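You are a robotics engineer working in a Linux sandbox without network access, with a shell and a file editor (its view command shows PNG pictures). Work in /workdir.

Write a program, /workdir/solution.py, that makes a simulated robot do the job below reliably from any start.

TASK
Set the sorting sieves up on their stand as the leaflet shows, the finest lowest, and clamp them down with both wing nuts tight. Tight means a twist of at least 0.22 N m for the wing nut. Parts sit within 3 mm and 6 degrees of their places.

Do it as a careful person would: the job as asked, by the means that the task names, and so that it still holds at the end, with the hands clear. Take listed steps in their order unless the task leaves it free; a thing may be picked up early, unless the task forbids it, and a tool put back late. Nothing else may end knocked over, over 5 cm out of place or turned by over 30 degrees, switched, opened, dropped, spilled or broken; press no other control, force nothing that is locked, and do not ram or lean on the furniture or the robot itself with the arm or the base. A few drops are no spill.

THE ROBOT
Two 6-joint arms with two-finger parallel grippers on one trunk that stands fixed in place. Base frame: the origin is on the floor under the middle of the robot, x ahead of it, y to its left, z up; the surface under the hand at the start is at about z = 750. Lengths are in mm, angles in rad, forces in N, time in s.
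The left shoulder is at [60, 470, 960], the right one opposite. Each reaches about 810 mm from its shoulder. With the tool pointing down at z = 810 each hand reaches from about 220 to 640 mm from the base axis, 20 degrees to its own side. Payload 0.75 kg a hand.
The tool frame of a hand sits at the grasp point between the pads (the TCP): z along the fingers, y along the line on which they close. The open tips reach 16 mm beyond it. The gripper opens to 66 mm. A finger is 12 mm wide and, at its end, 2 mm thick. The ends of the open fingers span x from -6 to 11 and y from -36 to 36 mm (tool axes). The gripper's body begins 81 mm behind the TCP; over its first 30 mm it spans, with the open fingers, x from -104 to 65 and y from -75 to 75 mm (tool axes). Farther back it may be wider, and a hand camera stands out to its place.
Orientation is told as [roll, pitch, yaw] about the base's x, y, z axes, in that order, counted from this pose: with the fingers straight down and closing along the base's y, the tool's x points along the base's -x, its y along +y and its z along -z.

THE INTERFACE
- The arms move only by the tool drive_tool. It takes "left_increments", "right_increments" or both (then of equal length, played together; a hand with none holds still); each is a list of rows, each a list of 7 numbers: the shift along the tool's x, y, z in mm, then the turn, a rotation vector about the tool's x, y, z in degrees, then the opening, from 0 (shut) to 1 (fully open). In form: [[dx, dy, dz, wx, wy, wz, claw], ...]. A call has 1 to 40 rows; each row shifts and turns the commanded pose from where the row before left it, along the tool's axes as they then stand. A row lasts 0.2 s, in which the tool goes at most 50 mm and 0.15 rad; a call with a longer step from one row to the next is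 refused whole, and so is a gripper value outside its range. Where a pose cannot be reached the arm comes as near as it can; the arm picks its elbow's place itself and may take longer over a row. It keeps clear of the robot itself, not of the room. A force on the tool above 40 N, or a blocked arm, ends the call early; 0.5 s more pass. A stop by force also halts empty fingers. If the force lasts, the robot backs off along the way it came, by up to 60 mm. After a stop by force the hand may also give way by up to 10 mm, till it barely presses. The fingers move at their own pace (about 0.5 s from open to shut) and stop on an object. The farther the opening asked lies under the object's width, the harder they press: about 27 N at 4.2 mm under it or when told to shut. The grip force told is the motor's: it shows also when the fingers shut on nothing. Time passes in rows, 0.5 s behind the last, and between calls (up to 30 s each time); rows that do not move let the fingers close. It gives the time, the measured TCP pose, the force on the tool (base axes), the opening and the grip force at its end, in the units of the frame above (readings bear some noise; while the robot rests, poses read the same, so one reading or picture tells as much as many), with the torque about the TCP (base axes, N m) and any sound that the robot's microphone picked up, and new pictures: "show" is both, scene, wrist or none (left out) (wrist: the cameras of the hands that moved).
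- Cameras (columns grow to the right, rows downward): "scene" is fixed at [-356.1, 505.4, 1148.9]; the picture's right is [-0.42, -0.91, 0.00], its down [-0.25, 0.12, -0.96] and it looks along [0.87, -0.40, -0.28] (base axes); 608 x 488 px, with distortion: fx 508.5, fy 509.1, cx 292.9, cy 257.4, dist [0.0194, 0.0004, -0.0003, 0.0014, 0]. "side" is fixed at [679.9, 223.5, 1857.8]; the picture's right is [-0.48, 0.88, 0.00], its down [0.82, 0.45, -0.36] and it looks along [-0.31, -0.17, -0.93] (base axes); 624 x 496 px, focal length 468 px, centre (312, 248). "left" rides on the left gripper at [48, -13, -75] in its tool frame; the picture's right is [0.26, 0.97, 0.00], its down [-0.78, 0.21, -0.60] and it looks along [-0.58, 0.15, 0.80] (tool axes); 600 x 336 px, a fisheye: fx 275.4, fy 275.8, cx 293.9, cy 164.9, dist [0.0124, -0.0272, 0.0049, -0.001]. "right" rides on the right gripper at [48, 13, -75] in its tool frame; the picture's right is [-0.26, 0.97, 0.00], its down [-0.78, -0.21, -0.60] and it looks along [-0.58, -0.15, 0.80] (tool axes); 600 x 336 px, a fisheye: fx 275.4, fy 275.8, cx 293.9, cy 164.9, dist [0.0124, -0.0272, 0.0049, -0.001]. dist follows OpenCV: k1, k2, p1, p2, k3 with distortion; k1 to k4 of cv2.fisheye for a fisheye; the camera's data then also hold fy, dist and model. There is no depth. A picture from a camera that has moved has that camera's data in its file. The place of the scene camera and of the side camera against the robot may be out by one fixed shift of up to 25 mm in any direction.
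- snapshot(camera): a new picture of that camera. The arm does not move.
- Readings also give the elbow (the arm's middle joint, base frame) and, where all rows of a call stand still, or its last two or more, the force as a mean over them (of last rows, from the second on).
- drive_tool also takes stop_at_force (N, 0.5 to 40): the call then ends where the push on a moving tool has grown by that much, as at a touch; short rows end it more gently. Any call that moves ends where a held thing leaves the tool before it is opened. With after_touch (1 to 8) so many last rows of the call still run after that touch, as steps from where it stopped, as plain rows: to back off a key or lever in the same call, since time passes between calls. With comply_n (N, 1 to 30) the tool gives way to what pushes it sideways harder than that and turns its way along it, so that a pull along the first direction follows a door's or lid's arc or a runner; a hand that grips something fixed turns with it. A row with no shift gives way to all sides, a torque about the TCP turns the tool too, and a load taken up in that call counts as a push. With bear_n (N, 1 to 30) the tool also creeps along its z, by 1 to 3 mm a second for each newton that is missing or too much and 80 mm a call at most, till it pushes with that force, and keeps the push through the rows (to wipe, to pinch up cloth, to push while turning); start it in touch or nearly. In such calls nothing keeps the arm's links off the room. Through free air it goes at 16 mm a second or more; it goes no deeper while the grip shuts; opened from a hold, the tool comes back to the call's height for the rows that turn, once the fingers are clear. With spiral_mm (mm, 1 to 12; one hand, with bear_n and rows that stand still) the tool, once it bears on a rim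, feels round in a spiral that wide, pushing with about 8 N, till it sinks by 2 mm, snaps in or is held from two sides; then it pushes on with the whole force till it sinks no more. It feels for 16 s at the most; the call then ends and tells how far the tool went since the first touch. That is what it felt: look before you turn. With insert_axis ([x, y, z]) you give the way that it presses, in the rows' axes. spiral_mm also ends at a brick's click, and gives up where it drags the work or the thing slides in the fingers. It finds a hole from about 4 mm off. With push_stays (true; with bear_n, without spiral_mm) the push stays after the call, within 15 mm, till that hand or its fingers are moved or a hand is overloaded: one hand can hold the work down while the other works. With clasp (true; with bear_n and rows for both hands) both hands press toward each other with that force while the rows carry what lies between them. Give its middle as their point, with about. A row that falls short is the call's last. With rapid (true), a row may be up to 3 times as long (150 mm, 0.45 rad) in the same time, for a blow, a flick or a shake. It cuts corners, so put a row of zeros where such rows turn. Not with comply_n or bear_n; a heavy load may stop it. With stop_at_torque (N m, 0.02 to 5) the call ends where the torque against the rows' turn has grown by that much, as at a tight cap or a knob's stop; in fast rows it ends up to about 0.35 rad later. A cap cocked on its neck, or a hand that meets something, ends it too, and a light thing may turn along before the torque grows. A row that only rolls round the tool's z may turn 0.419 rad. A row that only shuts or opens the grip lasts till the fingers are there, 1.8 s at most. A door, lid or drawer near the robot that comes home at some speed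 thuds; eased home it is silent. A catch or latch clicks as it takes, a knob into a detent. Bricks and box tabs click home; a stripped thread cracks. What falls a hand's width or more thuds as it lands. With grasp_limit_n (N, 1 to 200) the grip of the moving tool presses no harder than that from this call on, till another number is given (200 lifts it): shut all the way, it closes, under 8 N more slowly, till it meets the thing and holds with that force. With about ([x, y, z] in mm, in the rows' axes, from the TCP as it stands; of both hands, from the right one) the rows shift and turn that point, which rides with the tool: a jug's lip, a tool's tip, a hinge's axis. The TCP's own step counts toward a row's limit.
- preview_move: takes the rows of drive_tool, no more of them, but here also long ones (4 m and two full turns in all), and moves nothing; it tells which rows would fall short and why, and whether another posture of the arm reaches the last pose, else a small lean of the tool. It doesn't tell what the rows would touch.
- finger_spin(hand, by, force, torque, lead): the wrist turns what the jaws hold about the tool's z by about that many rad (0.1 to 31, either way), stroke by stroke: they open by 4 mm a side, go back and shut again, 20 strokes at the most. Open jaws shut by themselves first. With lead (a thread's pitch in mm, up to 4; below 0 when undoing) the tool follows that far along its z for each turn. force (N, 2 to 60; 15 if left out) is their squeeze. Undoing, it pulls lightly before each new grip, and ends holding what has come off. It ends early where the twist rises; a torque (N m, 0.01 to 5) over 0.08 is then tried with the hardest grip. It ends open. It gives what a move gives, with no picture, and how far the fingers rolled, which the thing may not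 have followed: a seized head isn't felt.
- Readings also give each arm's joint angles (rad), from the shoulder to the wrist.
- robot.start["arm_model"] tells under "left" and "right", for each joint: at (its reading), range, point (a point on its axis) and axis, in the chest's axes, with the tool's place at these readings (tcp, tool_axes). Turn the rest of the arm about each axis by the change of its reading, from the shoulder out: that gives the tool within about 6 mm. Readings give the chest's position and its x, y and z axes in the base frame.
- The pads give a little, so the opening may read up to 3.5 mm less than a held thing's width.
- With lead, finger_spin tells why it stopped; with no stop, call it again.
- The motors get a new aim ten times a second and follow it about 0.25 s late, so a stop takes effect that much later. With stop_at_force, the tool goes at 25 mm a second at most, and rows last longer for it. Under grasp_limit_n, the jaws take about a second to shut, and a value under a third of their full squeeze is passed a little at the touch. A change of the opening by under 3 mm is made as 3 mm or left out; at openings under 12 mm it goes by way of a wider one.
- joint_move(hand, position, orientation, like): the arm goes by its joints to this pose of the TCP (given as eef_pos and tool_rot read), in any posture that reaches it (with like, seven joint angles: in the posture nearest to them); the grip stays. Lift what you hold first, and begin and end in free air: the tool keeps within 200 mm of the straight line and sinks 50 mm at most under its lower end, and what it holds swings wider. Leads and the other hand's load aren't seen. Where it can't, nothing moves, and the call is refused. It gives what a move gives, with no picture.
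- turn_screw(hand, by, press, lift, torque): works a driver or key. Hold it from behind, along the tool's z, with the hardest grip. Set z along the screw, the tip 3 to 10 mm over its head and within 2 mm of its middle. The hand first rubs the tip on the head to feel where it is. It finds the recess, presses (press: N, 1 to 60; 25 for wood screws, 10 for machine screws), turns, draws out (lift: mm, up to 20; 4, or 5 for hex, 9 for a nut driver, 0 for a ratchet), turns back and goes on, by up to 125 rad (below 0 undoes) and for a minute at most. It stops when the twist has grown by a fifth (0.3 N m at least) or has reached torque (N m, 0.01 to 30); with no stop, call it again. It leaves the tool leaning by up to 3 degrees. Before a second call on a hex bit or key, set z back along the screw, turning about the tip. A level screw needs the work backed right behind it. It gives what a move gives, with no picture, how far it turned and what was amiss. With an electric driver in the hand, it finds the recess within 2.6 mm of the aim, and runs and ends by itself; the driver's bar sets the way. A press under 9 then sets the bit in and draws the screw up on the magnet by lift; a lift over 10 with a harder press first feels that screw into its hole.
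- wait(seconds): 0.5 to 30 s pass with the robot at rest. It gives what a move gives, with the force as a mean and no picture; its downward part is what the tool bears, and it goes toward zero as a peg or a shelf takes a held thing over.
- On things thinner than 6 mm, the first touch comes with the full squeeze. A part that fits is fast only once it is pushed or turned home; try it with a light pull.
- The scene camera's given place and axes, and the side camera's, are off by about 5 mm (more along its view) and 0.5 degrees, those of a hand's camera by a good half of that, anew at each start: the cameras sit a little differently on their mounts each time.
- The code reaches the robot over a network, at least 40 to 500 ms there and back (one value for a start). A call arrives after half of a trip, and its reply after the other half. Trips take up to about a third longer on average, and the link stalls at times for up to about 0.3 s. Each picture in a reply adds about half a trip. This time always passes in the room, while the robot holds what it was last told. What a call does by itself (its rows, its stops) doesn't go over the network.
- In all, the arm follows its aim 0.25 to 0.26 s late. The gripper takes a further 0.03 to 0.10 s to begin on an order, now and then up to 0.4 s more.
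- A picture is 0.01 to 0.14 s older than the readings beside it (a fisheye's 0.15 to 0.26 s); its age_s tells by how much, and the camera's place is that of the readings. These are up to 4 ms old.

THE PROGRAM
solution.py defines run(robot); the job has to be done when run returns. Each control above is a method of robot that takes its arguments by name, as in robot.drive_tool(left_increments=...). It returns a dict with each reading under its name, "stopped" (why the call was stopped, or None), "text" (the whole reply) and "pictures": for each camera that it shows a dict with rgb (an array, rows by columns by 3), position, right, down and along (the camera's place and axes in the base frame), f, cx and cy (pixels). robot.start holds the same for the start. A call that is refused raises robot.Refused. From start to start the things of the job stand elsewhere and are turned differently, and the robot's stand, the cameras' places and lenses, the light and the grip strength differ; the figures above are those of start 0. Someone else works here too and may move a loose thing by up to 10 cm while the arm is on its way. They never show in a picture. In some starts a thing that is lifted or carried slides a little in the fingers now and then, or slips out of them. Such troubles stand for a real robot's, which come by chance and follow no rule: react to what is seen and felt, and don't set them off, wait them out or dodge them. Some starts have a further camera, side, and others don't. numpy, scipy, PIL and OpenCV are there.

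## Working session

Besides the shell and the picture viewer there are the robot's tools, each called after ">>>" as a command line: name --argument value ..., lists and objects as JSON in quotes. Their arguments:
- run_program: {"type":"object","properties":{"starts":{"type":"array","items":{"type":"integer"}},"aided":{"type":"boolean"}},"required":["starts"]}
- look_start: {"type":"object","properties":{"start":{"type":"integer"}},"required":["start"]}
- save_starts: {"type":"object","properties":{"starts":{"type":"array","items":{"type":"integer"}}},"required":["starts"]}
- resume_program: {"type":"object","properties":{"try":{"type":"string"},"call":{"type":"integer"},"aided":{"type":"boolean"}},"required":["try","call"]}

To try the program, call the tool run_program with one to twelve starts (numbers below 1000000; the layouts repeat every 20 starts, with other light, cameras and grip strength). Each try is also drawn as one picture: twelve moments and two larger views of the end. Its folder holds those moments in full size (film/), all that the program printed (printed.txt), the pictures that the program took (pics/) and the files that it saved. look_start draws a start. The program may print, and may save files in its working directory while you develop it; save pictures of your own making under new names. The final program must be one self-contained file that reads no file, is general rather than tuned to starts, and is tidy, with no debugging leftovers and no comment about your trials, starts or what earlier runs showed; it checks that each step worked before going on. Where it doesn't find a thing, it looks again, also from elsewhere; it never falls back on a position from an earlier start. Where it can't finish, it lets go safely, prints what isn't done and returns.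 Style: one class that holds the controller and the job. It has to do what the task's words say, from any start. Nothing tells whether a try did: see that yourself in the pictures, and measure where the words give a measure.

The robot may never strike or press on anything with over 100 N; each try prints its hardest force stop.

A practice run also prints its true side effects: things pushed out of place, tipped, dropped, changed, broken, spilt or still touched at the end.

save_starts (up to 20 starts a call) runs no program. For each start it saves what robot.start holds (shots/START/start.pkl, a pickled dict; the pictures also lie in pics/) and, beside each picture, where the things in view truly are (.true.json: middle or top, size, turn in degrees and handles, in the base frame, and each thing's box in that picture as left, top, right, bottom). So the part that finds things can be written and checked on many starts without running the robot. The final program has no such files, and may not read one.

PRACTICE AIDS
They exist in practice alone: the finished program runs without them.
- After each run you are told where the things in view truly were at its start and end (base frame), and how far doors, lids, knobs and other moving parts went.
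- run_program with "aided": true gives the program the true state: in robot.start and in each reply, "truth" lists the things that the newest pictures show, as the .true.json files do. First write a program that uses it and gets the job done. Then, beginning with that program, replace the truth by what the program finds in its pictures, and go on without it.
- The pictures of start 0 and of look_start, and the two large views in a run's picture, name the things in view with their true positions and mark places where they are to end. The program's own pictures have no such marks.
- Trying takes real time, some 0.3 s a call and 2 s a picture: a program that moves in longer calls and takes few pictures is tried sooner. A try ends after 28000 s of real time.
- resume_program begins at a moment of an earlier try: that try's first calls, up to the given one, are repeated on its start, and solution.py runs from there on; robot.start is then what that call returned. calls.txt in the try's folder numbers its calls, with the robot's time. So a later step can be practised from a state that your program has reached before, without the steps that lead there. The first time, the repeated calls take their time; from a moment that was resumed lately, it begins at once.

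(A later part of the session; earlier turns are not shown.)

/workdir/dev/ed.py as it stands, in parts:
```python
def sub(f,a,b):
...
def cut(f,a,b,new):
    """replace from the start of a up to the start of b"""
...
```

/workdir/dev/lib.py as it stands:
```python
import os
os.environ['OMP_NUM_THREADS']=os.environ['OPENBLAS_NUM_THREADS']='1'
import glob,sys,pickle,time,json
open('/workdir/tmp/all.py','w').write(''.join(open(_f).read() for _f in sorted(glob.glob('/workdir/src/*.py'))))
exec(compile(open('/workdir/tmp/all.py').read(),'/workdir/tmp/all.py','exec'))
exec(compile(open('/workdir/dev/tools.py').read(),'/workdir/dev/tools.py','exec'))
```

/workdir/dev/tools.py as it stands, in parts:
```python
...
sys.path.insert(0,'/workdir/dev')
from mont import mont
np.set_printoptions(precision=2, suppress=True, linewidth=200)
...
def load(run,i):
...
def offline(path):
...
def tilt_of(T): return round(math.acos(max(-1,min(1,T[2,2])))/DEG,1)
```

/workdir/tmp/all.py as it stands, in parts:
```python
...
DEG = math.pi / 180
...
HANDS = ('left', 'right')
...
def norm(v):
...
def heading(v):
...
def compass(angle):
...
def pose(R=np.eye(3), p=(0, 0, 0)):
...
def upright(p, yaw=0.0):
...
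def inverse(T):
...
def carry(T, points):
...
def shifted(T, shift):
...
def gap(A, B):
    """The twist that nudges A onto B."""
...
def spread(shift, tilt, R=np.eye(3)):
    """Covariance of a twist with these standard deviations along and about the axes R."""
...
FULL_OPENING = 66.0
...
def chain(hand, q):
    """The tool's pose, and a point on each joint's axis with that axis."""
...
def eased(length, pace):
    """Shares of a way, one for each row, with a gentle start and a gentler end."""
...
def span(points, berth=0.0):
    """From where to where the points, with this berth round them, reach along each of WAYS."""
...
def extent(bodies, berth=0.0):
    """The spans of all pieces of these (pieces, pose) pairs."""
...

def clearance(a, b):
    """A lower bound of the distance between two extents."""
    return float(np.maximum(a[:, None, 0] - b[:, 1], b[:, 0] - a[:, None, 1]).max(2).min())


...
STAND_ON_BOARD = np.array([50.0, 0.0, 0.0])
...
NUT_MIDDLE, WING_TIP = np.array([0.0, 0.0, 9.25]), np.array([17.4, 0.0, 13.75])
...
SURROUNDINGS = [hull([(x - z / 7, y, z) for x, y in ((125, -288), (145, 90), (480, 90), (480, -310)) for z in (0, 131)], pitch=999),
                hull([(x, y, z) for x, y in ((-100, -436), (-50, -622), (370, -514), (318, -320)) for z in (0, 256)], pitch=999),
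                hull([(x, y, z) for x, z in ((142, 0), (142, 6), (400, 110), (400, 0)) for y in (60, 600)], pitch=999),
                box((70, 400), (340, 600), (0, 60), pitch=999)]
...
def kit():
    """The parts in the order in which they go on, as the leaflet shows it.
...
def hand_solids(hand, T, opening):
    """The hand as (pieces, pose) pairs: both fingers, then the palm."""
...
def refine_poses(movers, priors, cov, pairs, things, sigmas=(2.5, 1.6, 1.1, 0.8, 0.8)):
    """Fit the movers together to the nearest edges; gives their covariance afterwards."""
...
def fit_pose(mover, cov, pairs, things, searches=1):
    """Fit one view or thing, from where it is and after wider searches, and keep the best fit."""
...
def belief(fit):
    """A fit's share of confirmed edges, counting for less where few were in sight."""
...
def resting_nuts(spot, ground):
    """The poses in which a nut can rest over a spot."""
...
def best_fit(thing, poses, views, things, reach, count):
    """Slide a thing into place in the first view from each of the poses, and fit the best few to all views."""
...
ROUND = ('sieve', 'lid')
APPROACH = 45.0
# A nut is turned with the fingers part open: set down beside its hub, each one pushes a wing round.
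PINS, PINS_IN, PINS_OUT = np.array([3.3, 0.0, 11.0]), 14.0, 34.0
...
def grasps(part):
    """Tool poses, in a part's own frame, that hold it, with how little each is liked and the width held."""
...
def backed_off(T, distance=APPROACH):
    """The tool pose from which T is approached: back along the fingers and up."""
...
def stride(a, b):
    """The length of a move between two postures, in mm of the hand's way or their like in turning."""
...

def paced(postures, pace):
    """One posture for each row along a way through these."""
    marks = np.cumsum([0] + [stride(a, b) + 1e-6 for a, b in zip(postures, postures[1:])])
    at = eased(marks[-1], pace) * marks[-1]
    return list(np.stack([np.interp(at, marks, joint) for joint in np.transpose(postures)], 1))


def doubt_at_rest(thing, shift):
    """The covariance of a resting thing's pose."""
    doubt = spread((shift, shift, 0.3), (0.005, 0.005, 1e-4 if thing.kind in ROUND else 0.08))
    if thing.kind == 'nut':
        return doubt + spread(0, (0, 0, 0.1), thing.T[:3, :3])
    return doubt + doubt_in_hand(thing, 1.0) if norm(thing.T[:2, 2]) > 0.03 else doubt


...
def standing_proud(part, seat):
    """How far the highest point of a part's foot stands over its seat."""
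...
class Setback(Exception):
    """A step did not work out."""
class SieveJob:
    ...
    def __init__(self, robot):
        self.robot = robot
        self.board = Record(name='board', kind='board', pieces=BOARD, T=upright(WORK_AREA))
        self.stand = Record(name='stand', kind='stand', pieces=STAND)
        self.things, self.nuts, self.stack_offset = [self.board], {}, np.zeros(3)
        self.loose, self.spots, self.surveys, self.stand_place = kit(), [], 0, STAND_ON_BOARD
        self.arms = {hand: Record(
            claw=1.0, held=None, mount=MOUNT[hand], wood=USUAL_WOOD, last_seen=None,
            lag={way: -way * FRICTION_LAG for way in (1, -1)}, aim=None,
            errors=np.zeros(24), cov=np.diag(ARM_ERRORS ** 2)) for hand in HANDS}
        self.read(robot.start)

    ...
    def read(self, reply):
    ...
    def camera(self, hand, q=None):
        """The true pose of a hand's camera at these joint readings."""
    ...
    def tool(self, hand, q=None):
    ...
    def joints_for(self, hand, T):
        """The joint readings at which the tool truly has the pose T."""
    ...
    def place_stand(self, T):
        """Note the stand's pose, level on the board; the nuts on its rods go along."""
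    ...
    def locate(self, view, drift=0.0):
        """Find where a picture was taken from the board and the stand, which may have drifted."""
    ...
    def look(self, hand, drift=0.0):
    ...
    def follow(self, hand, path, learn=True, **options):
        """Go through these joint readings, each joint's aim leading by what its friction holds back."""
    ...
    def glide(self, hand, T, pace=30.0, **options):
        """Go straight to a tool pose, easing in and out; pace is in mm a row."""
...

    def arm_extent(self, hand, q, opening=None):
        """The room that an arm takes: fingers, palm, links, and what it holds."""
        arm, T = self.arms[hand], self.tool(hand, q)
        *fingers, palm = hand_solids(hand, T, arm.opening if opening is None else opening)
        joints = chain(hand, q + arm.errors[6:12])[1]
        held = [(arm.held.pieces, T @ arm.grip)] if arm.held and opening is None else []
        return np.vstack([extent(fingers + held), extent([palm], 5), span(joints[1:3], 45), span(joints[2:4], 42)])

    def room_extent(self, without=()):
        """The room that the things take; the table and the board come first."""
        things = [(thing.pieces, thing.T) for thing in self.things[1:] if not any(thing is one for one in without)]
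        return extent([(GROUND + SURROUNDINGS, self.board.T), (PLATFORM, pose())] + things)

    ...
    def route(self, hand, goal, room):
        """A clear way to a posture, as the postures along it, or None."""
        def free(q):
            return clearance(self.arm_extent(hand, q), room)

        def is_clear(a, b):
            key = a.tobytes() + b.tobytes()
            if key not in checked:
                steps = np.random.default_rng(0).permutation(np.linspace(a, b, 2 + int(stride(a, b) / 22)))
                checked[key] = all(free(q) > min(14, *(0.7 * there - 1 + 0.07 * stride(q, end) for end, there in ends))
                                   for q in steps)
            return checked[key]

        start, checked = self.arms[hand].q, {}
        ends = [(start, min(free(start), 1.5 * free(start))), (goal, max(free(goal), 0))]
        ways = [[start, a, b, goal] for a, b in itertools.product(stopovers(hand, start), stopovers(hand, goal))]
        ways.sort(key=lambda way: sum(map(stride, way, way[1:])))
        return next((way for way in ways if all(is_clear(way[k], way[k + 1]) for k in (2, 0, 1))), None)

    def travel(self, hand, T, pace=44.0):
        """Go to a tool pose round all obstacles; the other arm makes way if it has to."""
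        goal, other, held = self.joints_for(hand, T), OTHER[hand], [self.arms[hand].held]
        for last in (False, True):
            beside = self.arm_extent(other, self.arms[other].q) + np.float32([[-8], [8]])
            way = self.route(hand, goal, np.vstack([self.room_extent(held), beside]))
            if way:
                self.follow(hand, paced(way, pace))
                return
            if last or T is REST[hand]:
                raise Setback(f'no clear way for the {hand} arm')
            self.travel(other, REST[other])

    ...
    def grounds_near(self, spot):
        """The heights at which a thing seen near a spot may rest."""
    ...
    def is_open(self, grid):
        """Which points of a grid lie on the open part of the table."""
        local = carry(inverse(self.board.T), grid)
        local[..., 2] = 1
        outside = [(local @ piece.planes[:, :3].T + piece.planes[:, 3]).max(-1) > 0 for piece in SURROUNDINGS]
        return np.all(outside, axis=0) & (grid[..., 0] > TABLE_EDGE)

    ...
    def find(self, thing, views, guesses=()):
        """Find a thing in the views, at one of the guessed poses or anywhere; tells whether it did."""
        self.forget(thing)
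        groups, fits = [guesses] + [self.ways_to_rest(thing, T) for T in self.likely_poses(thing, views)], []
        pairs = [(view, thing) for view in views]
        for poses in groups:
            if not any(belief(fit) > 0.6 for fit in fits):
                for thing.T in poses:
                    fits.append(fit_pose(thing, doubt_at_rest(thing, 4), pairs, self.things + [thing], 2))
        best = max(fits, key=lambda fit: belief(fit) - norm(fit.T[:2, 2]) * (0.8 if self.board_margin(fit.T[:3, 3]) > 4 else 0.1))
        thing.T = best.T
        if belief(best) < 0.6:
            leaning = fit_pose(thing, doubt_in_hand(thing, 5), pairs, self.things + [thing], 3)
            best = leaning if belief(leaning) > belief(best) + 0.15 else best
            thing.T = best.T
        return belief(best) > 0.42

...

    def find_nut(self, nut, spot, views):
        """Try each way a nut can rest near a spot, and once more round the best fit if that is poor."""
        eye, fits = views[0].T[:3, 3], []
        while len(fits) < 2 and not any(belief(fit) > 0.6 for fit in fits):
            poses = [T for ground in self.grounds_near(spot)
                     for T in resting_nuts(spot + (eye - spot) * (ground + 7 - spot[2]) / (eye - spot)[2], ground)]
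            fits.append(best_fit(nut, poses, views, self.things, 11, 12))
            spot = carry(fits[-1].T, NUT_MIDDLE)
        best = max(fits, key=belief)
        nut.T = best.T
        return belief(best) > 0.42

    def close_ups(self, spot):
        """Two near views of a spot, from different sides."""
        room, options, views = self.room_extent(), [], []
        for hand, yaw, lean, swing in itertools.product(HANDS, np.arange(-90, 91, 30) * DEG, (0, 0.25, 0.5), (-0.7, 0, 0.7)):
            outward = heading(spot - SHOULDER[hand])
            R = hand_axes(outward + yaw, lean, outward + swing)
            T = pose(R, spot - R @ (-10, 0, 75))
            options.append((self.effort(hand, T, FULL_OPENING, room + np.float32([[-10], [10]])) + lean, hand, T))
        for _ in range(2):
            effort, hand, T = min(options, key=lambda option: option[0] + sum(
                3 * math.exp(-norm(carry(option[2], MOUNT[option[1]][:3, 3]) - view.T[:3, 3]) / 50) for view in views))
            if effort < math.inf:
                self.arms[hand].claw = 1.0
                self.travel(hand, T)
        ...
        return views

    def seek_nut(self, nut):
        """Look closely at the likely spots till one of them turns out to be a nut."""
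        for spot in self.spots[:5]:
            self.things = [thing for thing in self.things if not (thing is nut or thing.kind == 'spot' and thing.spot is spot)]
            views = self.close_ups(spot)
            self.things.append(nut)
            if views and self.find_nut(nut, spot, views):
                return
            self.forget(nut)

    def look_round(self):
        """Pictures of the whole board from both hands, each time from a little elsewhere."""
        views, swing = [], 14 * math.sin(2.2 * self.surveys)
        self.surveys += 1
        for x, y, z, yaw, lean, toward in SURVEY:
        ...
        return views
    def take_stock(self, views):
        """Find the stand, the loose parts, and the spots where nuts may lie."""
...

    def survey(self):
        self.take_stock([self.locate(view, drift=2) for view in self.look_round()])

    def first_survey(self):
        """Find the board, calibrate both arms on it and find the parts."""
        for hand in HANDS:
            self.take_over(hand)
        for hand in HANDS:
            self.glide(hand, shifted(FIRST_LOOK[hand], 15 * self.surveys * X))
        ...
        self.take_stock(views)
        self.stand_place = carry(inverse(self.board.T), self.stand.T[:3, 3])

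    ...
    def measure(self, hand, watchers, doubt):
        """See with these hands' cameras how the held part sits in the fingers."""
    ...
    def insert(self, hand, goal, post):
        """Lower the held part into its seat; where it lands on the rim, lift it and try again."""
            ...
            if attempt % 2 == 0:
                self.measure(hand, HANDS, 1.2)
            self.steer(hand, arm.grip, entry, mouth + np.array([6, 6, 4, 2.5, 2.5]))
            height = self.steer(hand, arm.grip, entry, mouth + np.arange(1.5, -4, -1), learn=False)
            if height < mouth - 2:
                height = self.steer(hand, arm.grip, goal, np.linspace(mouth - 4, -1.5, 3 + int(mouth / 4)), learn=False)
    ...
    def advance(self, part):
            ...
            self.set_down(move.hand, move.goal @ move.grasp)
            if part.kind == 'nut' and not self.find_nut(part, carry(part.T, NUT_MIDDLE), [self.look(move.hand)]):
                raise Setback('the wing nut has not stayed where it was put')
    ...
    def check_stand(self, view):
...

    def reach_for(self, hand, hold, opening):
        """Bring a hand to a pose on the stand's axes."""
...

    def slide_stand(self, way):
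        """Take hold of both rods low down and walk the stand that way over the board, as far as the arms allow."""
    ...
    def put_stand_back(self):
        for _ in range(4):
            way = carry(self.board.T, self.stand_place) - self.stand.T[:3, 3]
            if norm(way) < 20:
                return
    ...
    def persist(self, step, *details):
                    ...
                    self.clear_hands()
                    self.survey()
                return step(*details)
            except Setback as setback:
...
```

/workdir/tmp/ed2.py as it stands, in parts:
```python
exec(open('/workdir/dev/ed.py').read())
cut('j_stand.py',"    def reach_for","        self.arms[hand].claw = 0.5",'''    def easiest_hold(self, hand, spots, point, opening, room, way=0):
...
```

View /workdir/tmp/m.png

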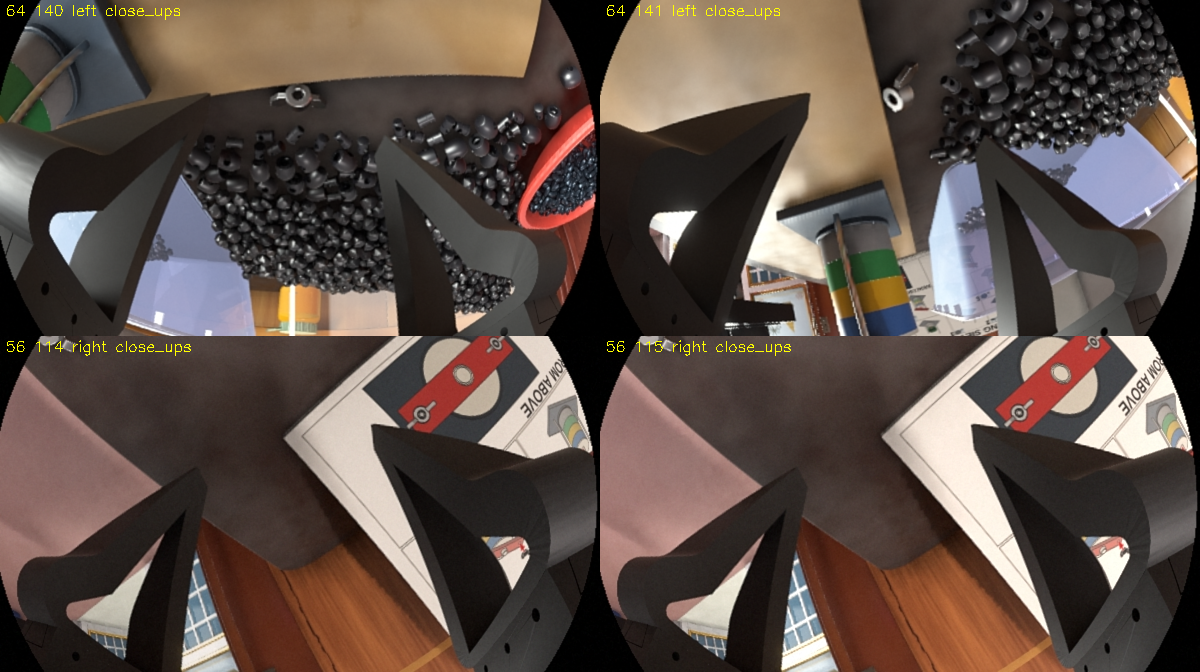

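```bash
cd /workdir; cat > tmp/t1.py <<'E'
exec(open('/workdir/dev/lib.py').read())
j=offline('/workdir/runs/034_start64/ck_360_fail.pkl'); nut=j.loose[0]; room=j.room_extent([nut])
print(nut.T, j.board.T[:3,3])
for g,d,w in grasps(nut):
    T=nut.T@g; q=j.joints_for('left',T); qb=j.joints_for('left',backed_off(T)); qu=j.joints_for('left',shifted(T,35*Z))
    r=min(map(joint_room,(q,qb,qu)))
    if r>-0.12:
        a=j.arm_extent('left',q,42); c=[round(clearance(a,room[k:k+1]),1) for k in range(6)]
        print(w,round(d,1),'lean',round(180-tilt_of(T)),'q',q,'room %.2f'%r,c)
E
python3 tmp/t1.py; python3 - <<'E'
import pickle
d=pickle.load(open('/workdir/shots/4/start.pkl','rb'))
print([ (round(j['range'][0],2),round(j['range'][1],2)) for j in d['arm_model']['left']['joints']] if 'joints' in d['arm_model']['left'] else d['arm_model']['left'].keys())
E
cat tmp/t_nut.py | head -40
```

```text
[[  0.2    0.55   0.81 648.01]
 [  0.98  -0.1   -0.17 201.63]
 [ -0.01   0.83  -0.56 761.48]
 [  0.     0.     0.     1.  ]] [527.2   30.19 759.  ]
34.0 0.6 lean 48 q [-0.5   0.93  1.37  1.52  0.23  1.42] room -0.05 [-5.2, -11.2, 52.5, 473.9, 0.9, 74.0]
34.0 0.6 lean 48 q [-0.49  0.93  1.35  1.36  0.22 -1.55] room -0.06 [-1.2, -1.7, 49.7, 472.8, 0.6, 74.1]
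34.0 0.4 lean 41 q [-0.49  0.94  1.27  0.69  0.3   2.26] room 0.02 [-1.1, -2.1, 47.9, 468.9, 0.1, 74.6]
34.0 0.4 lean 41 q [-0.48  0.94  1.23  0.59  0.33 -0.78] room 0.05 [-1.2, -0.4, 42.9, 467.6, -0.3, 74.8]
34.0 0.3 lean 34 q [-0.48  0.97  1.13  0.33  0.49  2.62] room 0.21 [-1.2, -0.5, 40.7, 463.6, -0.7, 77.4]
34.0 0.3 lean 34 q [-0.47  0.98  1.08  0.29  0.53 -0.47] room 0.21 [-1.2, 1.2, 35.5, 462.2, -1.3, 78.3]
34.0 0.2 lean 26 q [-0.47  1.03  0.95  0.18  0.73  2.77] room 0.16 [-1.2, 1.0, 30.0, 458.1, -1.5, 80.4]
34.0 0.2 lean 26 q [-0.46  1.06  0.88  0.15  0.77 -0.34] room 0.13 [-1.2, 2.6, 26.6, 456.6, -2.3, 81.3]
34.0 0.1 lean 18 q [-0.45  1.14  0.68  0.1   1.    2.85] room 0.05 [-1.3, 2.2, 18.1, 452.6, -2.2, 83.3]
34.0 0.1 lean 18 q [-0.45  1.2   0.56  0.08  1.07 -0.27] room -0.01 [-1.3, 3.7, 14.6, 451.0, -3.9, 84.2]
14.3 8.4 lean 45 q [-0.2   1.29  0.56 -0.83  1.19 -1.54] room -0.10 [-0.6, -6.6, 75.0, 512.3, -15.7, -29.9]
14.3 10.1 lean 45 q [-0.23  1.09  0.98 -0.94  0.85 -1.54] room 0.10 [-0.6, -6.6, 76.8, 515.6, -10.1, -26.7]
14.3 12.8 lean 45 q [-0.27  0.98  1.21 -1.06  0.56 -1.6 ] room 0.21 [-0.6, -6.6, 71.2, 510.0, -7.6, 14.0]
14.3 16.6 lean 45 q [-0.34  0.92  1.35 -1.15  0.3  -1.72] room 0.02 [-0.6, -6.6, 65.7, 505.4, -3.5, 41.2]
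14.3 16.6 lean 45 q [-0.62  1.05  1.06  0.98  0.77  1.56] room 0.14 [-0.6, -5.2, 26.7, 437.9, 3.7, 111.7]
14.3 12.8 lean 45 q [-0.65  1.22  0.71  0.87  1.09  1.54] room -0.03 [-0.6, -6.6, 3.1, 415.5, -1.0, 133.6]
14.3 8.2 lean 38 q [-0.23  1.3   0.47 -0.67  1.23 -1.67] room -0.11 [-0.6, -6.6, 74.3, 511.6, -14.8, -19.1]
14.3 9.9 lean 38 q [-0.26  1.1   0.9  -0.72  0.89 -1.75] room 0.09 [-0.6, -6.6, 74.8, 514.9, -10.9, -17.8]
14.3 12.6 lean 38 q [-0.3   0.99  1.11 -0.72  0.63 -1.94] room 0.20 [-0.6, -6.6, 70.6, 509.4, -8.1, 16.2]
14.3 16.5 lean 38 q [-0.36  0.94  1.23 -0.58  0.41 -2.29] room 0.13 [-0.6, -6.6, 65.1, 504.8, -4.5, 50.6]
14.3 16.5 lean 38 q [-0.59  1.06  0.96  0.73  0.82  1.8 ] room 0.13 [-0.6, -4.6, 15.5, 438.5, 3.1, 107.8]
14.3 12.6 lean 38 q [-0.62  1.23  0.63  0.69  1.13  1.69] room -0.04 [-0.6, -6.6, -6.3, 418.8, -1.9, 126.7]
14.3 9.7 lean 30 q [-0.29  1.13  0.77 -0.51  0.98 -1.94] room 0.06 [-0.7, -6.7, 61.5, 504.1, -11.5, 1.5]
14.3 12.5 lean 30 q [-0.33  1.03  0.97 -0.46  0.76 -2.2 ] room 0.16 [-0.7, -6.7, 62.9, 504.6, -9.7, 18.5]
14.3 16.3 lean 30 q [-0.37  0.98  1.08 -0.31  0.6  -2.57] room 0.21 [-0.7, -6.7, 64.8, 500.5, -6.2, 58.6]
14.3 16.3 lean 30 q [-0.56  1.1   0.83  0.52  0.92  2.01] room 0.09 [-0.7, -4.4, 4.1, 439.2, 2.3, 105.2]
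14.3 12.5 lean 30 q [-0.58  1.27  0.48  0.52  1.21  1.84] room -0.08 [-0.7, -6.7, -13.6, 422.5, -2.8, 119.8]
14.3 9.6 lean 22 q [-0.33  1.21  0.57 -0.34  1.14 -2.1 ] room -0.02 [-0.7, -6.7, 48.6, 490.6, -12.0, 18.7]
14.3 12.3 lean 22 q [-0.35  1.1   0.78 -0.28  0.95 -2.37] room 0.09 [-0.7, -6.7, 51.6, 491.7, -10.1, 29.2]
14.3 16.2 lean 22 q [-0.39  1.05  0.89 -0.17  0.83 -2.7 ] room 0.14 [-0.7, -6.7, 56.1, 490.1, -6.9, 60.6]
14.3 16.2 lean 22 q [-0.53  1.18  0.63  0.34  1.09  2.18] room 0.01 [-0.7, -4.3, -4.1, 439.9, 1.6, 102.2]
14.3 12.3 lean 15 q [-0.38  1.26  0.44 -0.16  1.23 -2.49] room -0.07 [-0.8, -6.8, 40.9, 479.7, -11.6, 42.9]
14.3 16.1 lean 15 q [-0.4   1.19  0.58 -0.09  1.12 -2.78] room 0.00 [-0.8, -6.8, 45.0, 479.8, -7.9, 65.9]
14.3 16.1 lean 15 q [-0.4   1.28  0.38 -0.09  1.24  0.35] room -0.09 [-0.8, -6.8, 6.7, 440.1, -9.4, 83.1]
14.3 16.2 lean 22 q [-0.51  1.21  0.56  0.32  1.13 -0.93] room -0.02 [-0.7, -3.6, -4.4, 440.1, 0.0, 101.5]
14.3 9.6 lean 22 q [-0.34  1.27  0.44 -0.33  1.22  1.  ] room -0.08 [-0.7, -6.7, 17.5, 458.2, -12.0, 72.3]
14.3 12.3 lean 22 q [-0.36  1.14  0.69 -0.27  1.01  0.75] room 0.05 [-0.7, -6.7, 17.8, 454.9, -11.3, 78.7]
14.3 16.2 lean 22 q [-0.39  1.09  0.8  -0.16  0.89  0.43] room 0.10 [-0.7, -6.7, 22.1, 456.0, -7.8, 74.6]
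14.3 16.3 lean 30 q [-0.55  1.11  0.79  0.49  0.94 -1.09] room 0.08 [-0.7, -3.5, 1.3, 439.4, 1.8, 104.7]
14.3 12.5 lean 30 q [-0.57  1.29  0.44  0.5   1.23 -1.27] room -0.10 [-0.7, -6.7, -13.8, 423.5, -4.2, 118.5]
14.3 9.7 lean 30 q [-0.3   1.16  0.7  -0.49  1.03  1.16] room 0.03 [-0.7, -6.7, 38.1, 478.5, -11.5, 61.4]
14.3 12.5 lean 30 q [-0.33  1.05  0.91 -0.44  0.81  0.91] room 0.14 [-0.7, -6.7, 35.6, 474.2, -9.7, 66.6]
14.3 16.3 lean 30 q [-0.37  1.    1.02 -0.29  0.65  0.55] room 0.19 [-0.7, -6.7, 37.1, 473.0, -6.8, 64.2]
14.3 16.5 lean 38 q [-0.58  1.07  0.94  0.7   0.83 -1.3 ] room 0.12 [-0.7, -4.0, 12.6, 438.7, 2.7, 107.5]
14.3 12.6 lean 38 q [-0.61  1.23  0.61  0.67  1.13 -1.42] room -0.04 [-0.7, -6.7, -8.8, 419.7, -2.4, 125.1]
14.3 9.9 lean 38 q [-0.27  1.11  0.85 -0.69  0.92  1.35] room 0.08 [-0.7, -6.7, 58.9, 499.6, -10.9, 53.6]
14.3 12.6 lean 38 q [-0.31  1.01  1.07 -0.68  0.66  1.15] room 0.18 [-0.7, -6.7, 53.9, 494.3, -9.2, 53.1]
14.3 16.5 lean 38 q [-0.36  0.95  1.19 -0.53  0.45  0.8 ] room 0.17 [-0.7, -6.7, 51.3, 490.7, -5.7, 53.3]
14.3 16.6 lean 45 q [-0.61  1.05  1.04  0.95  0.77 -1.54] room 0.14 [-0.7, -4.6, 23.9, 438.1, 3.5, 110.9]
14.3 12.8 lean 45 q [-0.64  1.21  0.71  0.85  1.08 -1.58] room -0.02 [-0.7, -6.7, 0.8, 416.4, -1.4, 132.1]
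14.3 8.4 lean 45 q [-0.21  1.3   0.51 -0.81  1.22  1.57] room -0.11 [-0.7, -6.7, 75.1, 512.4, -14.8, 41.1]
14.3 10.1 lean 45 q [-0.24  1.09  0.95 -0.91  0.87  1.56] room 0.10 [-0.7, -6.7, 76.9, 515.7, -10.3, 38.8]
14.3 12.8 lean 45 q [-0.28  0.98  1.18 -1.    0.58  1.48] room 0.21 [-0.7, -6.7, 71.2, 510.1, -7.6, 41.4]
14.3 16.6 lean 45 q [-0.34  0.92  1.31 -1.03  0.32  1.3 ] room 0.04 [-0.7, -6.7, 65.7, 505.4, -3.9, 43.4]
dict_keys(['at', 'range', 'point', 'axis', 'slides', 'tcp', 'tool_axes'])
exec(open('/workdir/dev/lib.py').read())
for i in eval(sys.argv[1]):
    st=pickle.load(open(f'/workdir/shots/{i}/start.pkl','rb'))
    j=SieveJob(Record(start=st,snapshot=lambda camera:st)); j.things=true_things(i); j.board,j.stand=j.things[:2]; j.nuts={}
    K={p.name:p for p in kit()}
    for p in j.things[2:]:
        vars(p).update(vars(K[p.name]))
        if p.kind!='nut': j.stand.pieces=j.stand.pieces+[moved(x,upright([0,0,p.height])) for x in p.pieces]
    j.things=j.things[:2]+[p for p in j.things[2:] if p.kind=='nut']
    print('start',i,j.stand.T[:2,3])
    for p in j.things[2:]:
        T0=p.T; t=p.truth
        for f in (0,math.pi):
          for rock in (-1,1):
            p.T=resting(NUT,turn((t['yaw']*DEG+f)*Z)@turn(90*DEG*X)@turn(rock*NUT_ROCKS*Z),t['centre'],759 if t['foot_top_z'][0]>755 else 750,NUT_MIDDLE); t0=time.time()
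            try: m=j.relay_move(p); print('  ',t['centre'][:2],round(heading(p.T[:3,2])/DEG),m.hand,'eff %.2f'%m.effort,'lean %.0f %.0f'%(180-tilt_of(m.start@m.grasp),180-tilt_of(m.goal@m.grasp)),m.width,m.goal[:2,3].round(),tilt_of(m.goal),'%.1fs'%(time.time()-t0))
            except Setback as e: print('  ',t['centre'][:2],round(heading(p.T[:3,2])/DEG),'NONE')
        p.T=T0
```

```bash
cd /workdir; cp -r src tmp/src_034; sed -n '/^def refine_poses/,$p' src/d_vision.py; grep -n "^def " src/d_vision.py src/a_geom.py src/b_solids.py | cut -d: -f3 | tr '\n' ' '; cat dev/build.sh
```

```text
def refine_poses(movers, priors, cov, pairs, things, sigmas=(2.5, 1.6, 1.1, 0.8, 0.8)):
    """Fit the movers together to the nearest edges; gives their covariance afterwards."""
    weight = information = np.linalg.inv(cov)
    for sigma in sigmas:
        found = [scan(e, 8) for e in all_edges(pairs, things)]
        if not found:
            break
        offset, trust = (np.concatenate(c) for c in zip(*(nearest_edge(e, 1.5 * sigma) for e in found)))
        trust = trust * np.concatenate([e.weight for e in found])
        J = np.vstack([edge_jacobian(e, movers) for e in found])
        away = np.concatenate([gap(prior, mover.T) for prior, mover in zip(priors, movers)])
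        step = np.zeros(len(away))
        for _ in range(4):
            w = trust / (1 + ((offset - J @ step) / sigma) ** 2) ** 2
            information = J.T @ (J * w[:, None]) + weight
            step = np.linalg.solve(information, J.T @ (w * offset) - weight @ away)
        for mover, twist in zip(movers, step.reshape(-1, 6)):
            mover.T = nudged(mover.T, twist)
    return np.linalg.inv(information)


def agreement(pairs, things):
    """The share of the edges that the pictures confirm, and how many points of them were in sight."""
    confirmed = count = 0
    for edges in all_edges(pairs, things):
        offset, trust = nearest_edge(scan(edges, 4), 1.2)
        confirmed += edges.weight @ (np.minimum(2 * trust, 1) * np.exp(-(offset / 1.5) ** 4))
        count += edges.weight.sum()
    return confirmed / max(count, 10), round(count)


def fit_pose(mover, cov, pairs, things, searches=1):
    """Fit one view or thing, from where it is and after wider searches, and keep the best fit."""
    prior, fits = mover.T, []
    for seed in range(searches + 1):
        mover.T = prior
        if seed:
            search_pose(mover, cov, pairs, things, seed)
        after = refine_poses([mover], [prior], cov, pairs, things)
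        (share, count), away = agreement(pairs, things), gap(prior, mover.T)
        fits.append(Record(T=mover.T, cov=after, share=share, count=count,
                           merit=share - 0.7 * away @ np.linalg.solve(cov, away) / max(count, 30)))
    best = max(fits, key=lambda fit: fit.merit)
    mover.T = best.T
    return best


def belief(fit):
    """A fit's share of confirmed edges, counting for less where few were in sight."""
    return fit.share * fit.count / (fit.count + 30)


def ground_grid(T, xs, ys, height):
    """Points over a grid in the level frame T, at this height."""
    grid = carry(T, np.stack([*np.meshgrid(xs, ys, indexing='ij'), np.zeros((len(xs), len(ys)))], -1))
    grid[..., 2] = height
    return grid


def overhead(view, grid, things):
    """The picture laid out on the grid, and where it shows the grid."""
    coarse = grid[::3, ::3]
    seen = in_sight(view, coarse.reshape(-1, 3), things).reshape(coarse.shape[:2])
    seen = cv2.erode(seen.astype(np.uint8), np.ones((2, 2), np.uint8), anchor=(0, 0))
    seen = seen.repeat(3, 0).repeat(3, 1)[:grid.shape[0], :grid.shape[1]]
    return sample(view, project(view, grid)), seen > 0


def new_view(shot, T, wood) def tint(rgb, wood) def looks_like(paint, rgb, wood) def lens_angle(view, angle) def project(view, points) def in_frame(view, pixels, border=4) def sample(view, pixels) def in_sight(view, points, things) def expected_edges(view, thing, things) def scan(edges, reach) def nearest_edge(edges, sigma) def edge_jacobian(edges, movers) def all_edges(pairs, things) def search_pose(mover, cov, pairs, things, seed) def refine_poses(movers, priors, cov, pairs, things, sigmas=(2.5, 1.6, 1.1, 0.8, 0.8)) def agreement(pairs, things) def fit_pose(mover, cov, pairs, things, searches=1) def belief(fit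) def ground_grid(T, xs, ys, height) def overhead(view, grid, things) def unit(v) def norm(v) def wrap(angle, period=2 * math.pi) def heading(v) def compass(angle) def turn(vector) def turn_vector(R) def turn_between(a, b) def pose(R=np.eye(3), p=(0, 0, 0)) def upright(p, yaw=0.0) def inverse(T) def carry(T, points) def shifted(T, shift) def nudged(T, twist) def gap(A, B) def lever(offset) def spread(shift, tilt, R=np.eye(3)) def hand_axes(yaw, lean=0.0, toward=None) def chain(hand, q) def tool_pose(hand, q) def jacobian(hand, q, at) def sag(hand, q) def joints_at(hand, T) def joint_room(q) def fewest_joints(J, error) def row_steps(start, end) def eased(length, pace) def stroke(a, b, pitch) def solid(corners, planes, edges, paint, radius=None, ends=None, hollow=False) def hull(corners, paint=None, pitch=4.0) def box(xs, ys, zs, paint=None, pitch=4.0) def drum(radius, low, high, paint=None, y=0.0, count=48, hollow=False) def moved(piece, T) def lowest(pieces, T) def edges_seen(piece, eye) def hides(piece, T, eye, points, grown=0.0) def half_sphere(step) def span(points, berth=0.0) def extent(bodies, berth=0.0) def clearance(a, b) #!/bin/bash
# build.sh EXPERIMENT : dev build
cd /workdir
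( echo "import os; os.environ['OMP_NUM_THREADS']=os.environ['OPENBLAS_NUM_THREADS']='1'"; cat src/*.py dev/tools.py dev/harness.py "$@" ) > solution.py; python3 -m py_compile solution.py
```

```bash
cd /workdir; cat > tmp/ed1.py <<'E'
exec(open('/workdir/dev/ed.py').read())
cut('g_move','    def arm_extent','    def room_extent','''    def arm_extent(self, hand, q, opening=None):
        """The room that an arm takes: fingers, palm and links; without an opening, also all between the fingers."""
        arm, T = self.arms[hand], self.tool(hand, q)
        *fingers, palm = hand_solids(hand, T, max(arm.opening, arm.claw * FULL_OPENING) if opening is None else opening)
        fingers, joints = extent(fingers), chain(hand, q + arm.errors[6:12])[1]
        if opening is None:
            fingers = np.vstack([joined(*np.split(fingers, 2))] + ([extent([(arm.held.pieces, T @ arm.grip)])] if arm.held else []))
        return np.vstack([fingers, extent([palm], 5), span(joints[1:3], 45), span(joints[2:4], 42)])

''')
sub('b_solids','def clearance(a, b):','''def joined(a, b):
    """The spans of the hulls round pairs of pieces."""
    return np.stack([np.minimum(a, b)[:, 0], np.maximum(a, b)[:, 1]], 1)


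def clearance(a, b):''')
sub('g_move','''"""A clear way to a posture, as the postures along it, or None."""''','''"""A clear way to a posture, as one posture for each row, or None."""''')
sub('g_move','''        return next((way for way in ways if all(''','''        return next((paced(way, free) for way in ways if all(''')
sub('g_move','def travel(self, hand, T, pace=44.0):','def travel(self, hand, T):')
sub('g_move','self.follow(hand, paced(way, pace))','self.follow(hand, way)')
cut('e_plan','def paced','def doubt_at_rest','''def paced(postures, free):
    """One posture for each row along a way through these; the arm strays with its speed, so it slows down near things."""
    steps = np.vstack([np.linspace(a, b, 1 + int(stride(a, b) / 15), endpoint=False)
                       for a, b in zip(postures, postures[1:])] + postures[-1:])
    marks = np.cumsum([0] + [1e-6 + stride(a, b) * FULL_PACE / np.clip(1.2 * free((a + b) / 2), 10, FULL_PACE)
                             for a, b in zip(steps, steps[1:])])
    at = eased(marks[-1], FULL_PACE) * marks[-1]
    return list(np.stack([np.interp(at, marks, joint) for joint in steps.T], 1))


''')
sub('e_plan','APPROACH = 45.0\n','APPROACH, FULL_PACE = 45.0, 44.0\n')
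sub('c_models','((142, 0), (142, 6),','((150, 0), (150, 6),')
# stand
cut('j_stand','    def reach_for','    def slide_stand','''    def stand_off(self, T):
        """The tool pose from which a hold on the stand is approached."""
        return shifted(backed_off(T), -25 * compass(heading(T[:3, 2])))

    def reach_for(self, hand, hold, opening):
        """Bring a hand to a pose on the stand's axes."""
        if hold is None:
            raise Setback(f'no way for the {hand} hand to hold the stand')
        self.arms[hand].claw = 0.7
        self.travel(hand, self.stand_off(self.stand.T @ hold))
        self.check_stand(self.look(hand, drift=2))
        self.fingers(hand, opening, grasp_limit_n=200)
        self.glide(hand, self.stand.T @ hold, 15)

''')
sub('j_stand','''    def stand_off(self, T):
        """The tool pose from which a hold on the stand is approached."""
        return shifted(backed_off(T), -25 * compass(heading(T[:3, 2])))

''','')
sub('j_stand','self.travel(hand, self.stand_off(self.stand.T @ hold))','self.travel(hand, backed_off(self.stand.T @ hold @ pose(p=-35 * Z), 25))')
sub('j_stand','''        for hand in HANDS:
            self.check_stand(self.look(hand, drift=2))
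''','''        self.survey()
''')
sub('j_stand','''            way = carry(self.board.T, self.stand_place) - self.stand.T[:3, 3]
            if norm(way) < 20:''','''            way = self.stand_place - self.stand.T[:3, 3]
            if norm(way) < 32:''')
sub('h_find','self.stand_place = carry(inverse(self.board.T), self.stand.T[:3, 3])','self.stand_place = self.stand.T[:3, 3]')
sub('f_core','kit(), [], 0, STAND_ON_BOARD','kit(), [], 0, None')
cut('h_find','    def survey','    def first_survey','''    def track_board(self, views):
        """Fit the board and the stand, which both lie loose, anew; take them to have moved if they clearly did."""
        movers, doubts = self.things[:2], [spread((7, 7, 0.01), (1e-5, 1e-5, yaw)) for yaw in (0.02, 0.08)]
        priors = [one.T for one in movers + views]
        for thing, doubt in zip(movers, doubts):
            fit_pose(thing, doubt, [(view, thing) for view in views], self.things, 2)
        refine_poses(movers + views, priors, block_diag(*doubts, *[spread(1.5, 0.005)] * len(views)),
                     list(itertools.product(views, movers)), self.things)
        (board, stand), (self.board.T, self.stand.T) = [one.T for one in movers], priors[:2]
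        if max(norm(gap(self.board.T, board) * [1, 1, 0, 0, 0, 300]), norm(gap(self.stand.T, stand) * [1, 1, 0, 0, 0, 60])) > 2:
            self.board.T = upright(board[:3, 3], heading(board[:3, 0]))
            self.place_stand(stand)

    def survey(self):
        views = self.look_round()
        self.track_board(views)
        self.take_stock([self.locate(view) for view in views])

''')
sub('h_find',"+ piece.planes[:, 3]).max(-1) > 0 for piece in SURROUNDINGS]","+ piece.planes[:, 3]).max(-1) > 8 for piece in SURROUNDINGS]")
cut('h_find','    def find_nut','    def close_ups','''    def find_nut(self, nut, spot, views):
        """Try each way a nut can rest near a spot, and once more round the best fit if that is poor."""
        fits = []
        while len(fits) < 2 and not any(belief(fit) > SURE for fit in fits):
            eye = views[0].T[:3, 3]
            poses = [T for ground in self.grounds_near(spot)
                     for T in resting_nuts(spot + (eye - spot) * (ground + 7 - spot[2]) / (eye - spot)[2], ground)]
            fits.append(best_fit(nut, poses, views, self.things, 11, 12))
            spot, views = carry(fits[-1].T, NUT_MIDDLE), views[::-1]
        best = max(fits, key=belief)
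        nut.T = best.T
        return best

''')
cut('h_find','    def seek_nut','    def look_round','''    def seek_nut(self, nut):
        """Look closely at the likely spots till one of them is surely a nut; else take the likeliest."""
        fits, others = [], [thing for thing in self.things if thing is not nut]
        for spot in self.spots[:5]:
            if not any(belief(fit) > SURE for fit, _ in fits):
                views = self.close_ups(spot)
                self.things = [thing for thing in others if not (thing.kind == 'spot' and thing.spot is spot)] + [nut]
                fits += [(self.find_nut(nut, spot, views), self.things)] if views else []
                self.things = others
        for fit, things in sorted(fits, key=lambda one: belief(one[0])):
            if belief(fit) > LIKELY:
                nut.T, self.things = fit.T, things

''')
sub('i_job','''            if part.kind == 'nut' and not self.find_nut(part, carry(part.T, NUT_MIDDLE), [self.look(move.hand)]):''','''            if part.kind == 'nut' and belief(self.find_nut(part, carry(part.T, NUT_MIDDLE), [self.look(move.hand)])) < LIKELY:''')
sub('h_find','if not any(belief(fit) > 0.6 for fit in fits):','if not any(belief(fit) > SURE for fit in fits):')
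sub('h_find','if belief(best) < 0.6:','if belief(best) < SURE:')
sub('h_find','return belief(best) > 0.42','return belief(best) > LIKELY')
sub('d_vision','def belief(fit):','LIKELY, SURE = 0.42, 0.6\n\n\ndef belief(fit):')
sub('i_job','''                self.measure(hand, HANDS, 1.2)
''','''                self.measure(hand, HANDS, 1.2)
                if standing_proud(arm.held, arm.held.T) > 1.1:
                    self.glide(hand, shifted(entry, (mouth + 8) * Z) @ inverse(arm.grip))
''')
E
cat dev/ed.py; python3 tmp/ed1.py && sed -i 's/^sys.path.insert(0,.\/workdir\/dev.)$//; s/^from mont import mont$//' dev/tools.py && cat dev/lib.py
```

```text
def sub(f,a,b):
    f='/workdir/'+(f if '/' in f else 'src/'+f); s=open(f).read(); assert s.count(a)==1,(f,a,s.count(a)); open(f,'w').write(s.replace(a,b))
def cut(f,a,b,new):
    """replace from the start of a up to the start of b"""
    f='/workdir/'+(f if '/' in f else 'src/'+f); s=open(f).read(); assert s.count(a)==1,(f,a,s.count(a)); i=s.index(a); k=s.index(b,i+1) if b else len(s); open(f,'w').write(s[:i]+new+s[k:])Traceback (most recent call last):
  File "/workdir/tmp/ed1.py", line 2, in <module>
    cut('g_move','    def arm_extent','    def room_extent','''    def arm_extent(self, hand, q, opening=None):
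    ~~~^^^^^^^^^^^^^^^^^^^^^^^^^^^^^^^^^^^^^^^^^^^^^^^^^^^^^^^^^^^^^^^^^^^^^^^^^^^^^^^^^^^^^^^^^^^^^^^^^^^^^^^^
            """The room that an arm takes: fingers, palm and links; without an opening, also all between the fingers."""
            ^^^^^^^^^^^^^^^^^^^^^^^^^^^^^^^^^^^^^^^^^^^^^^^^^^^^^^^^^^^^^^^^^^^^^^^^^^^^^^^^^^^^^^^^^^^^^^^^^^^^^^^^^^^^
    ...<6 lines>...
    
    
    ''')
    ^^^^
  File "<string>", line 5, in cut
FileNotFoundError: [Errno 2] No such file or directory: '/workdir/src/g_move'
```

```bash
cd /workdir; sed -i "s/else 'src\/'+f)/else 'src\/'+f.replace('.py','')+'.py')/" dev/ed.py; python3 tmp/ed1.py 2>&1 | tail -3; sed -i 's/^sys.path.insert(0,.\/workdir\/dev.)$//; s/^from mont import mont$//' dev/tools.py && cat dev/lib.py; diff -rq src tmp/src_034
```

```text
import os
os.environ['OMP_NUM_THREADS']=os.environ['OPENBLAS_NUM_THREADS']='1'
import glob,sys,pickle,time,json
open('/workdir/tmp/all.py','w').write(''.join(open(_f).read() for _f in sorted(glob.glob('/workdir/src/*.py'))))
exec(compile(open('/workdir/tmp/all.py').read(),'/workdir/tmp/all.py','exec'))
exec(compile(open('/workdir/dev/tools.py').read(),'/workdir/dev/tools.py','exec'))
Files src/b_solids.py and tmp/src_034/b_solids.py differ
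Files src/c_models.py and tmp/src_034/c_models.py differ
Files src/d_vision.py and tmp/src_034/d_vision.py differ
Files src/e_plan.py and tmp/src_034/e_plan.py differ
Files src/f_core.py and tmp/src_034/f_core.py differ
Files src/g_move.py and tmp/src_034/g_move.py differ
Files src/h_find.py and tmp/src_034/h_find.py differ
Files src/i_job.py and tmp/src_034/i_job.py differ
Files src/j_stand.py and tmp/src_034/j_stand.py differ
```

```bash
cd /workdir; cat >> dev/lib.py <<'E'
sys.path.insert(0,'/workdir/dev')
from mont import mont
E
cat > tmp/t1.py <<'E'
exec(open('/workdir/dev/lib.py').read())
import re
for s in eval(sys.argv[1]):
    d=f'/workdir/runs/034_start{s}'; L=open(d+'/printed.txt').read().split('\n'); ck=None; done=0
    for l in L:
        if l.startswith('CHECKPOINT'): ck=l.split()[1]
        if l.startswith('Setback'): why=l
        m=re.match(r'STOCK #(\d+)-(\d+)',l)
        if m and ck!='0' and ('fail' not in ck or 'stand is no' in why) and done<3:
            done+=1
            j=offline(f'{d}/ck_{ck}.pkl'); D=[load(f'034_start{s}',i) for i in range(int(m[1]),int(m[2])+1)]; V=[x['view'] for x in D]
            for v in V: v.T=j.camera(v.hand,v.q)
            b0,s0=j.board.T,j.stand.T; t0=time.time(); j.track_board(V); dt=time.time()-t0
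            tr={t['name']:(t['centre'][:2],t['yaw']) for x in D for t in x['truth']}
            print(s,ck,'%.1fs'%dt,'board',b0[:2,3],'->',j.board.T[:2,3],round(heading(j.board.T[:3,0])/DEG,1),tr['sieve board'],'stand',s0[:2,3],'->',j.stand.T[:2,3],round(heading(j.stand.T[:3,0])/DEG,1),tr['sieve stand'],np.array([j.locate(v).fit.share for v in V]).min().round(2))
E
python3 tmp/t1.py "[54,57]" > tmp/a.txt & python3 tmp/t1.py "[56,61]"; wait; cat tmp/a.txt
```

```text
56 192 5.0s board [ 528.67 -121.86] -> [ 528.67 -121.86] 0.0 ([525.0, -120.0], -90.0) stand [ 578.87 -121.87] -> [ 578.87 -121.87] 0.1 ([575.0, -120.0], -90.0) 0.8
56 264 5.3s board [ 528.67 -121.86] -> [ 528.67 -121.86] 0.0 ([525.0, -120.0], -90.0) stand [ 578.87 -121.87] -> [ 578.87 -121.87] 0.1 ([575.0, -120.0], -90.0) 0.8
56 766_fail 5.3s board [ 528.67 -121.86] -> [ 522.56 -121.08] -0.0 ([517.0, -118.0], -90.0) stand [ 482.56 -121.18] -> [ 479.82 -119.52] -5.9 ([474.0, -117.0], -96.0) 0.78
61 227 5.0s board [523.64  80.26] -> [523.64  80.26] 0.0 ([525.0, 80.0], -90.0) stand [574.17  80.29] -> [574.17  80.29] -0.0 ([575.0, 80.0], -90.0) 0.75
61 304 5.3s board [523.64  80.26] -> [523.64  80.26] 0.0 ([525.0, 80.0], -90.0) stand [574.17  80.29] -> [574.17  80.29] -0.0 ([575.0, 80.0], -90.0) 0.74
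61 785_fail 5.3s board [523.64  80.26] -> [534.64  78.47] -0.3 ([534.0, 78.0], -90.0) stand [558.61  83.02] -> [555.63  82.96] 0.6 ([554.0, 82.0], -90.0) 0.75
54 320 5.1s board [527.19  28.99] -> [527.19  28.99] 0.0 ([525.0, 30.0], -90.0) stand [577.69  28.96] -> [577.69  28.96] -0.1 ([575.0, 30.0], -90.0) 0.78
54 429 5.1s board [527.19  28.99] -> [527.19  28.99] 0.0 ([525.0, 30.0], -90.0) stand [577.69  28.96] -> [577.69  28.96] -0.1 ([575.0, 30.0], -90.0) 0.69
54 861_fail 5.4s board [527.19  28.99] -> [513.34  28.25] -0.1 ([510.0, 28.0], -90.0) stand [474.05  30.52] -> [473.36  29.29] 1.4 ([470.0, 29.0], -89.0) 0.68
57 66_fail 3.1s board [428.06 -71.56] -> [428.18 -71.94] 0.0 ([425.0, -70.0], -90.0) stand [478.27 -71.59] -> [467.61 -64.12] -9.6 ([464.0, -63.0], -100.0) 0.79
57 235 5.3s board [428.06 -71.56] -> [428.06 -71.56] 0.0 ([425.0, -70.0], -90.0) stand [467.58 -63.78] -> [467.58 -63.78] -9.4 ([464.0, -63.0], -100.0) 0.77
57 312 5.2s board [428.06 -71.56] -> [428.06 -71.56] 0.0 ([425.0, -70.0], -90.0) stand [467.58 -63.78] -> [467.58 -63.78] -9.4 ([464.0, -62.0], -100.0) 0.76
```

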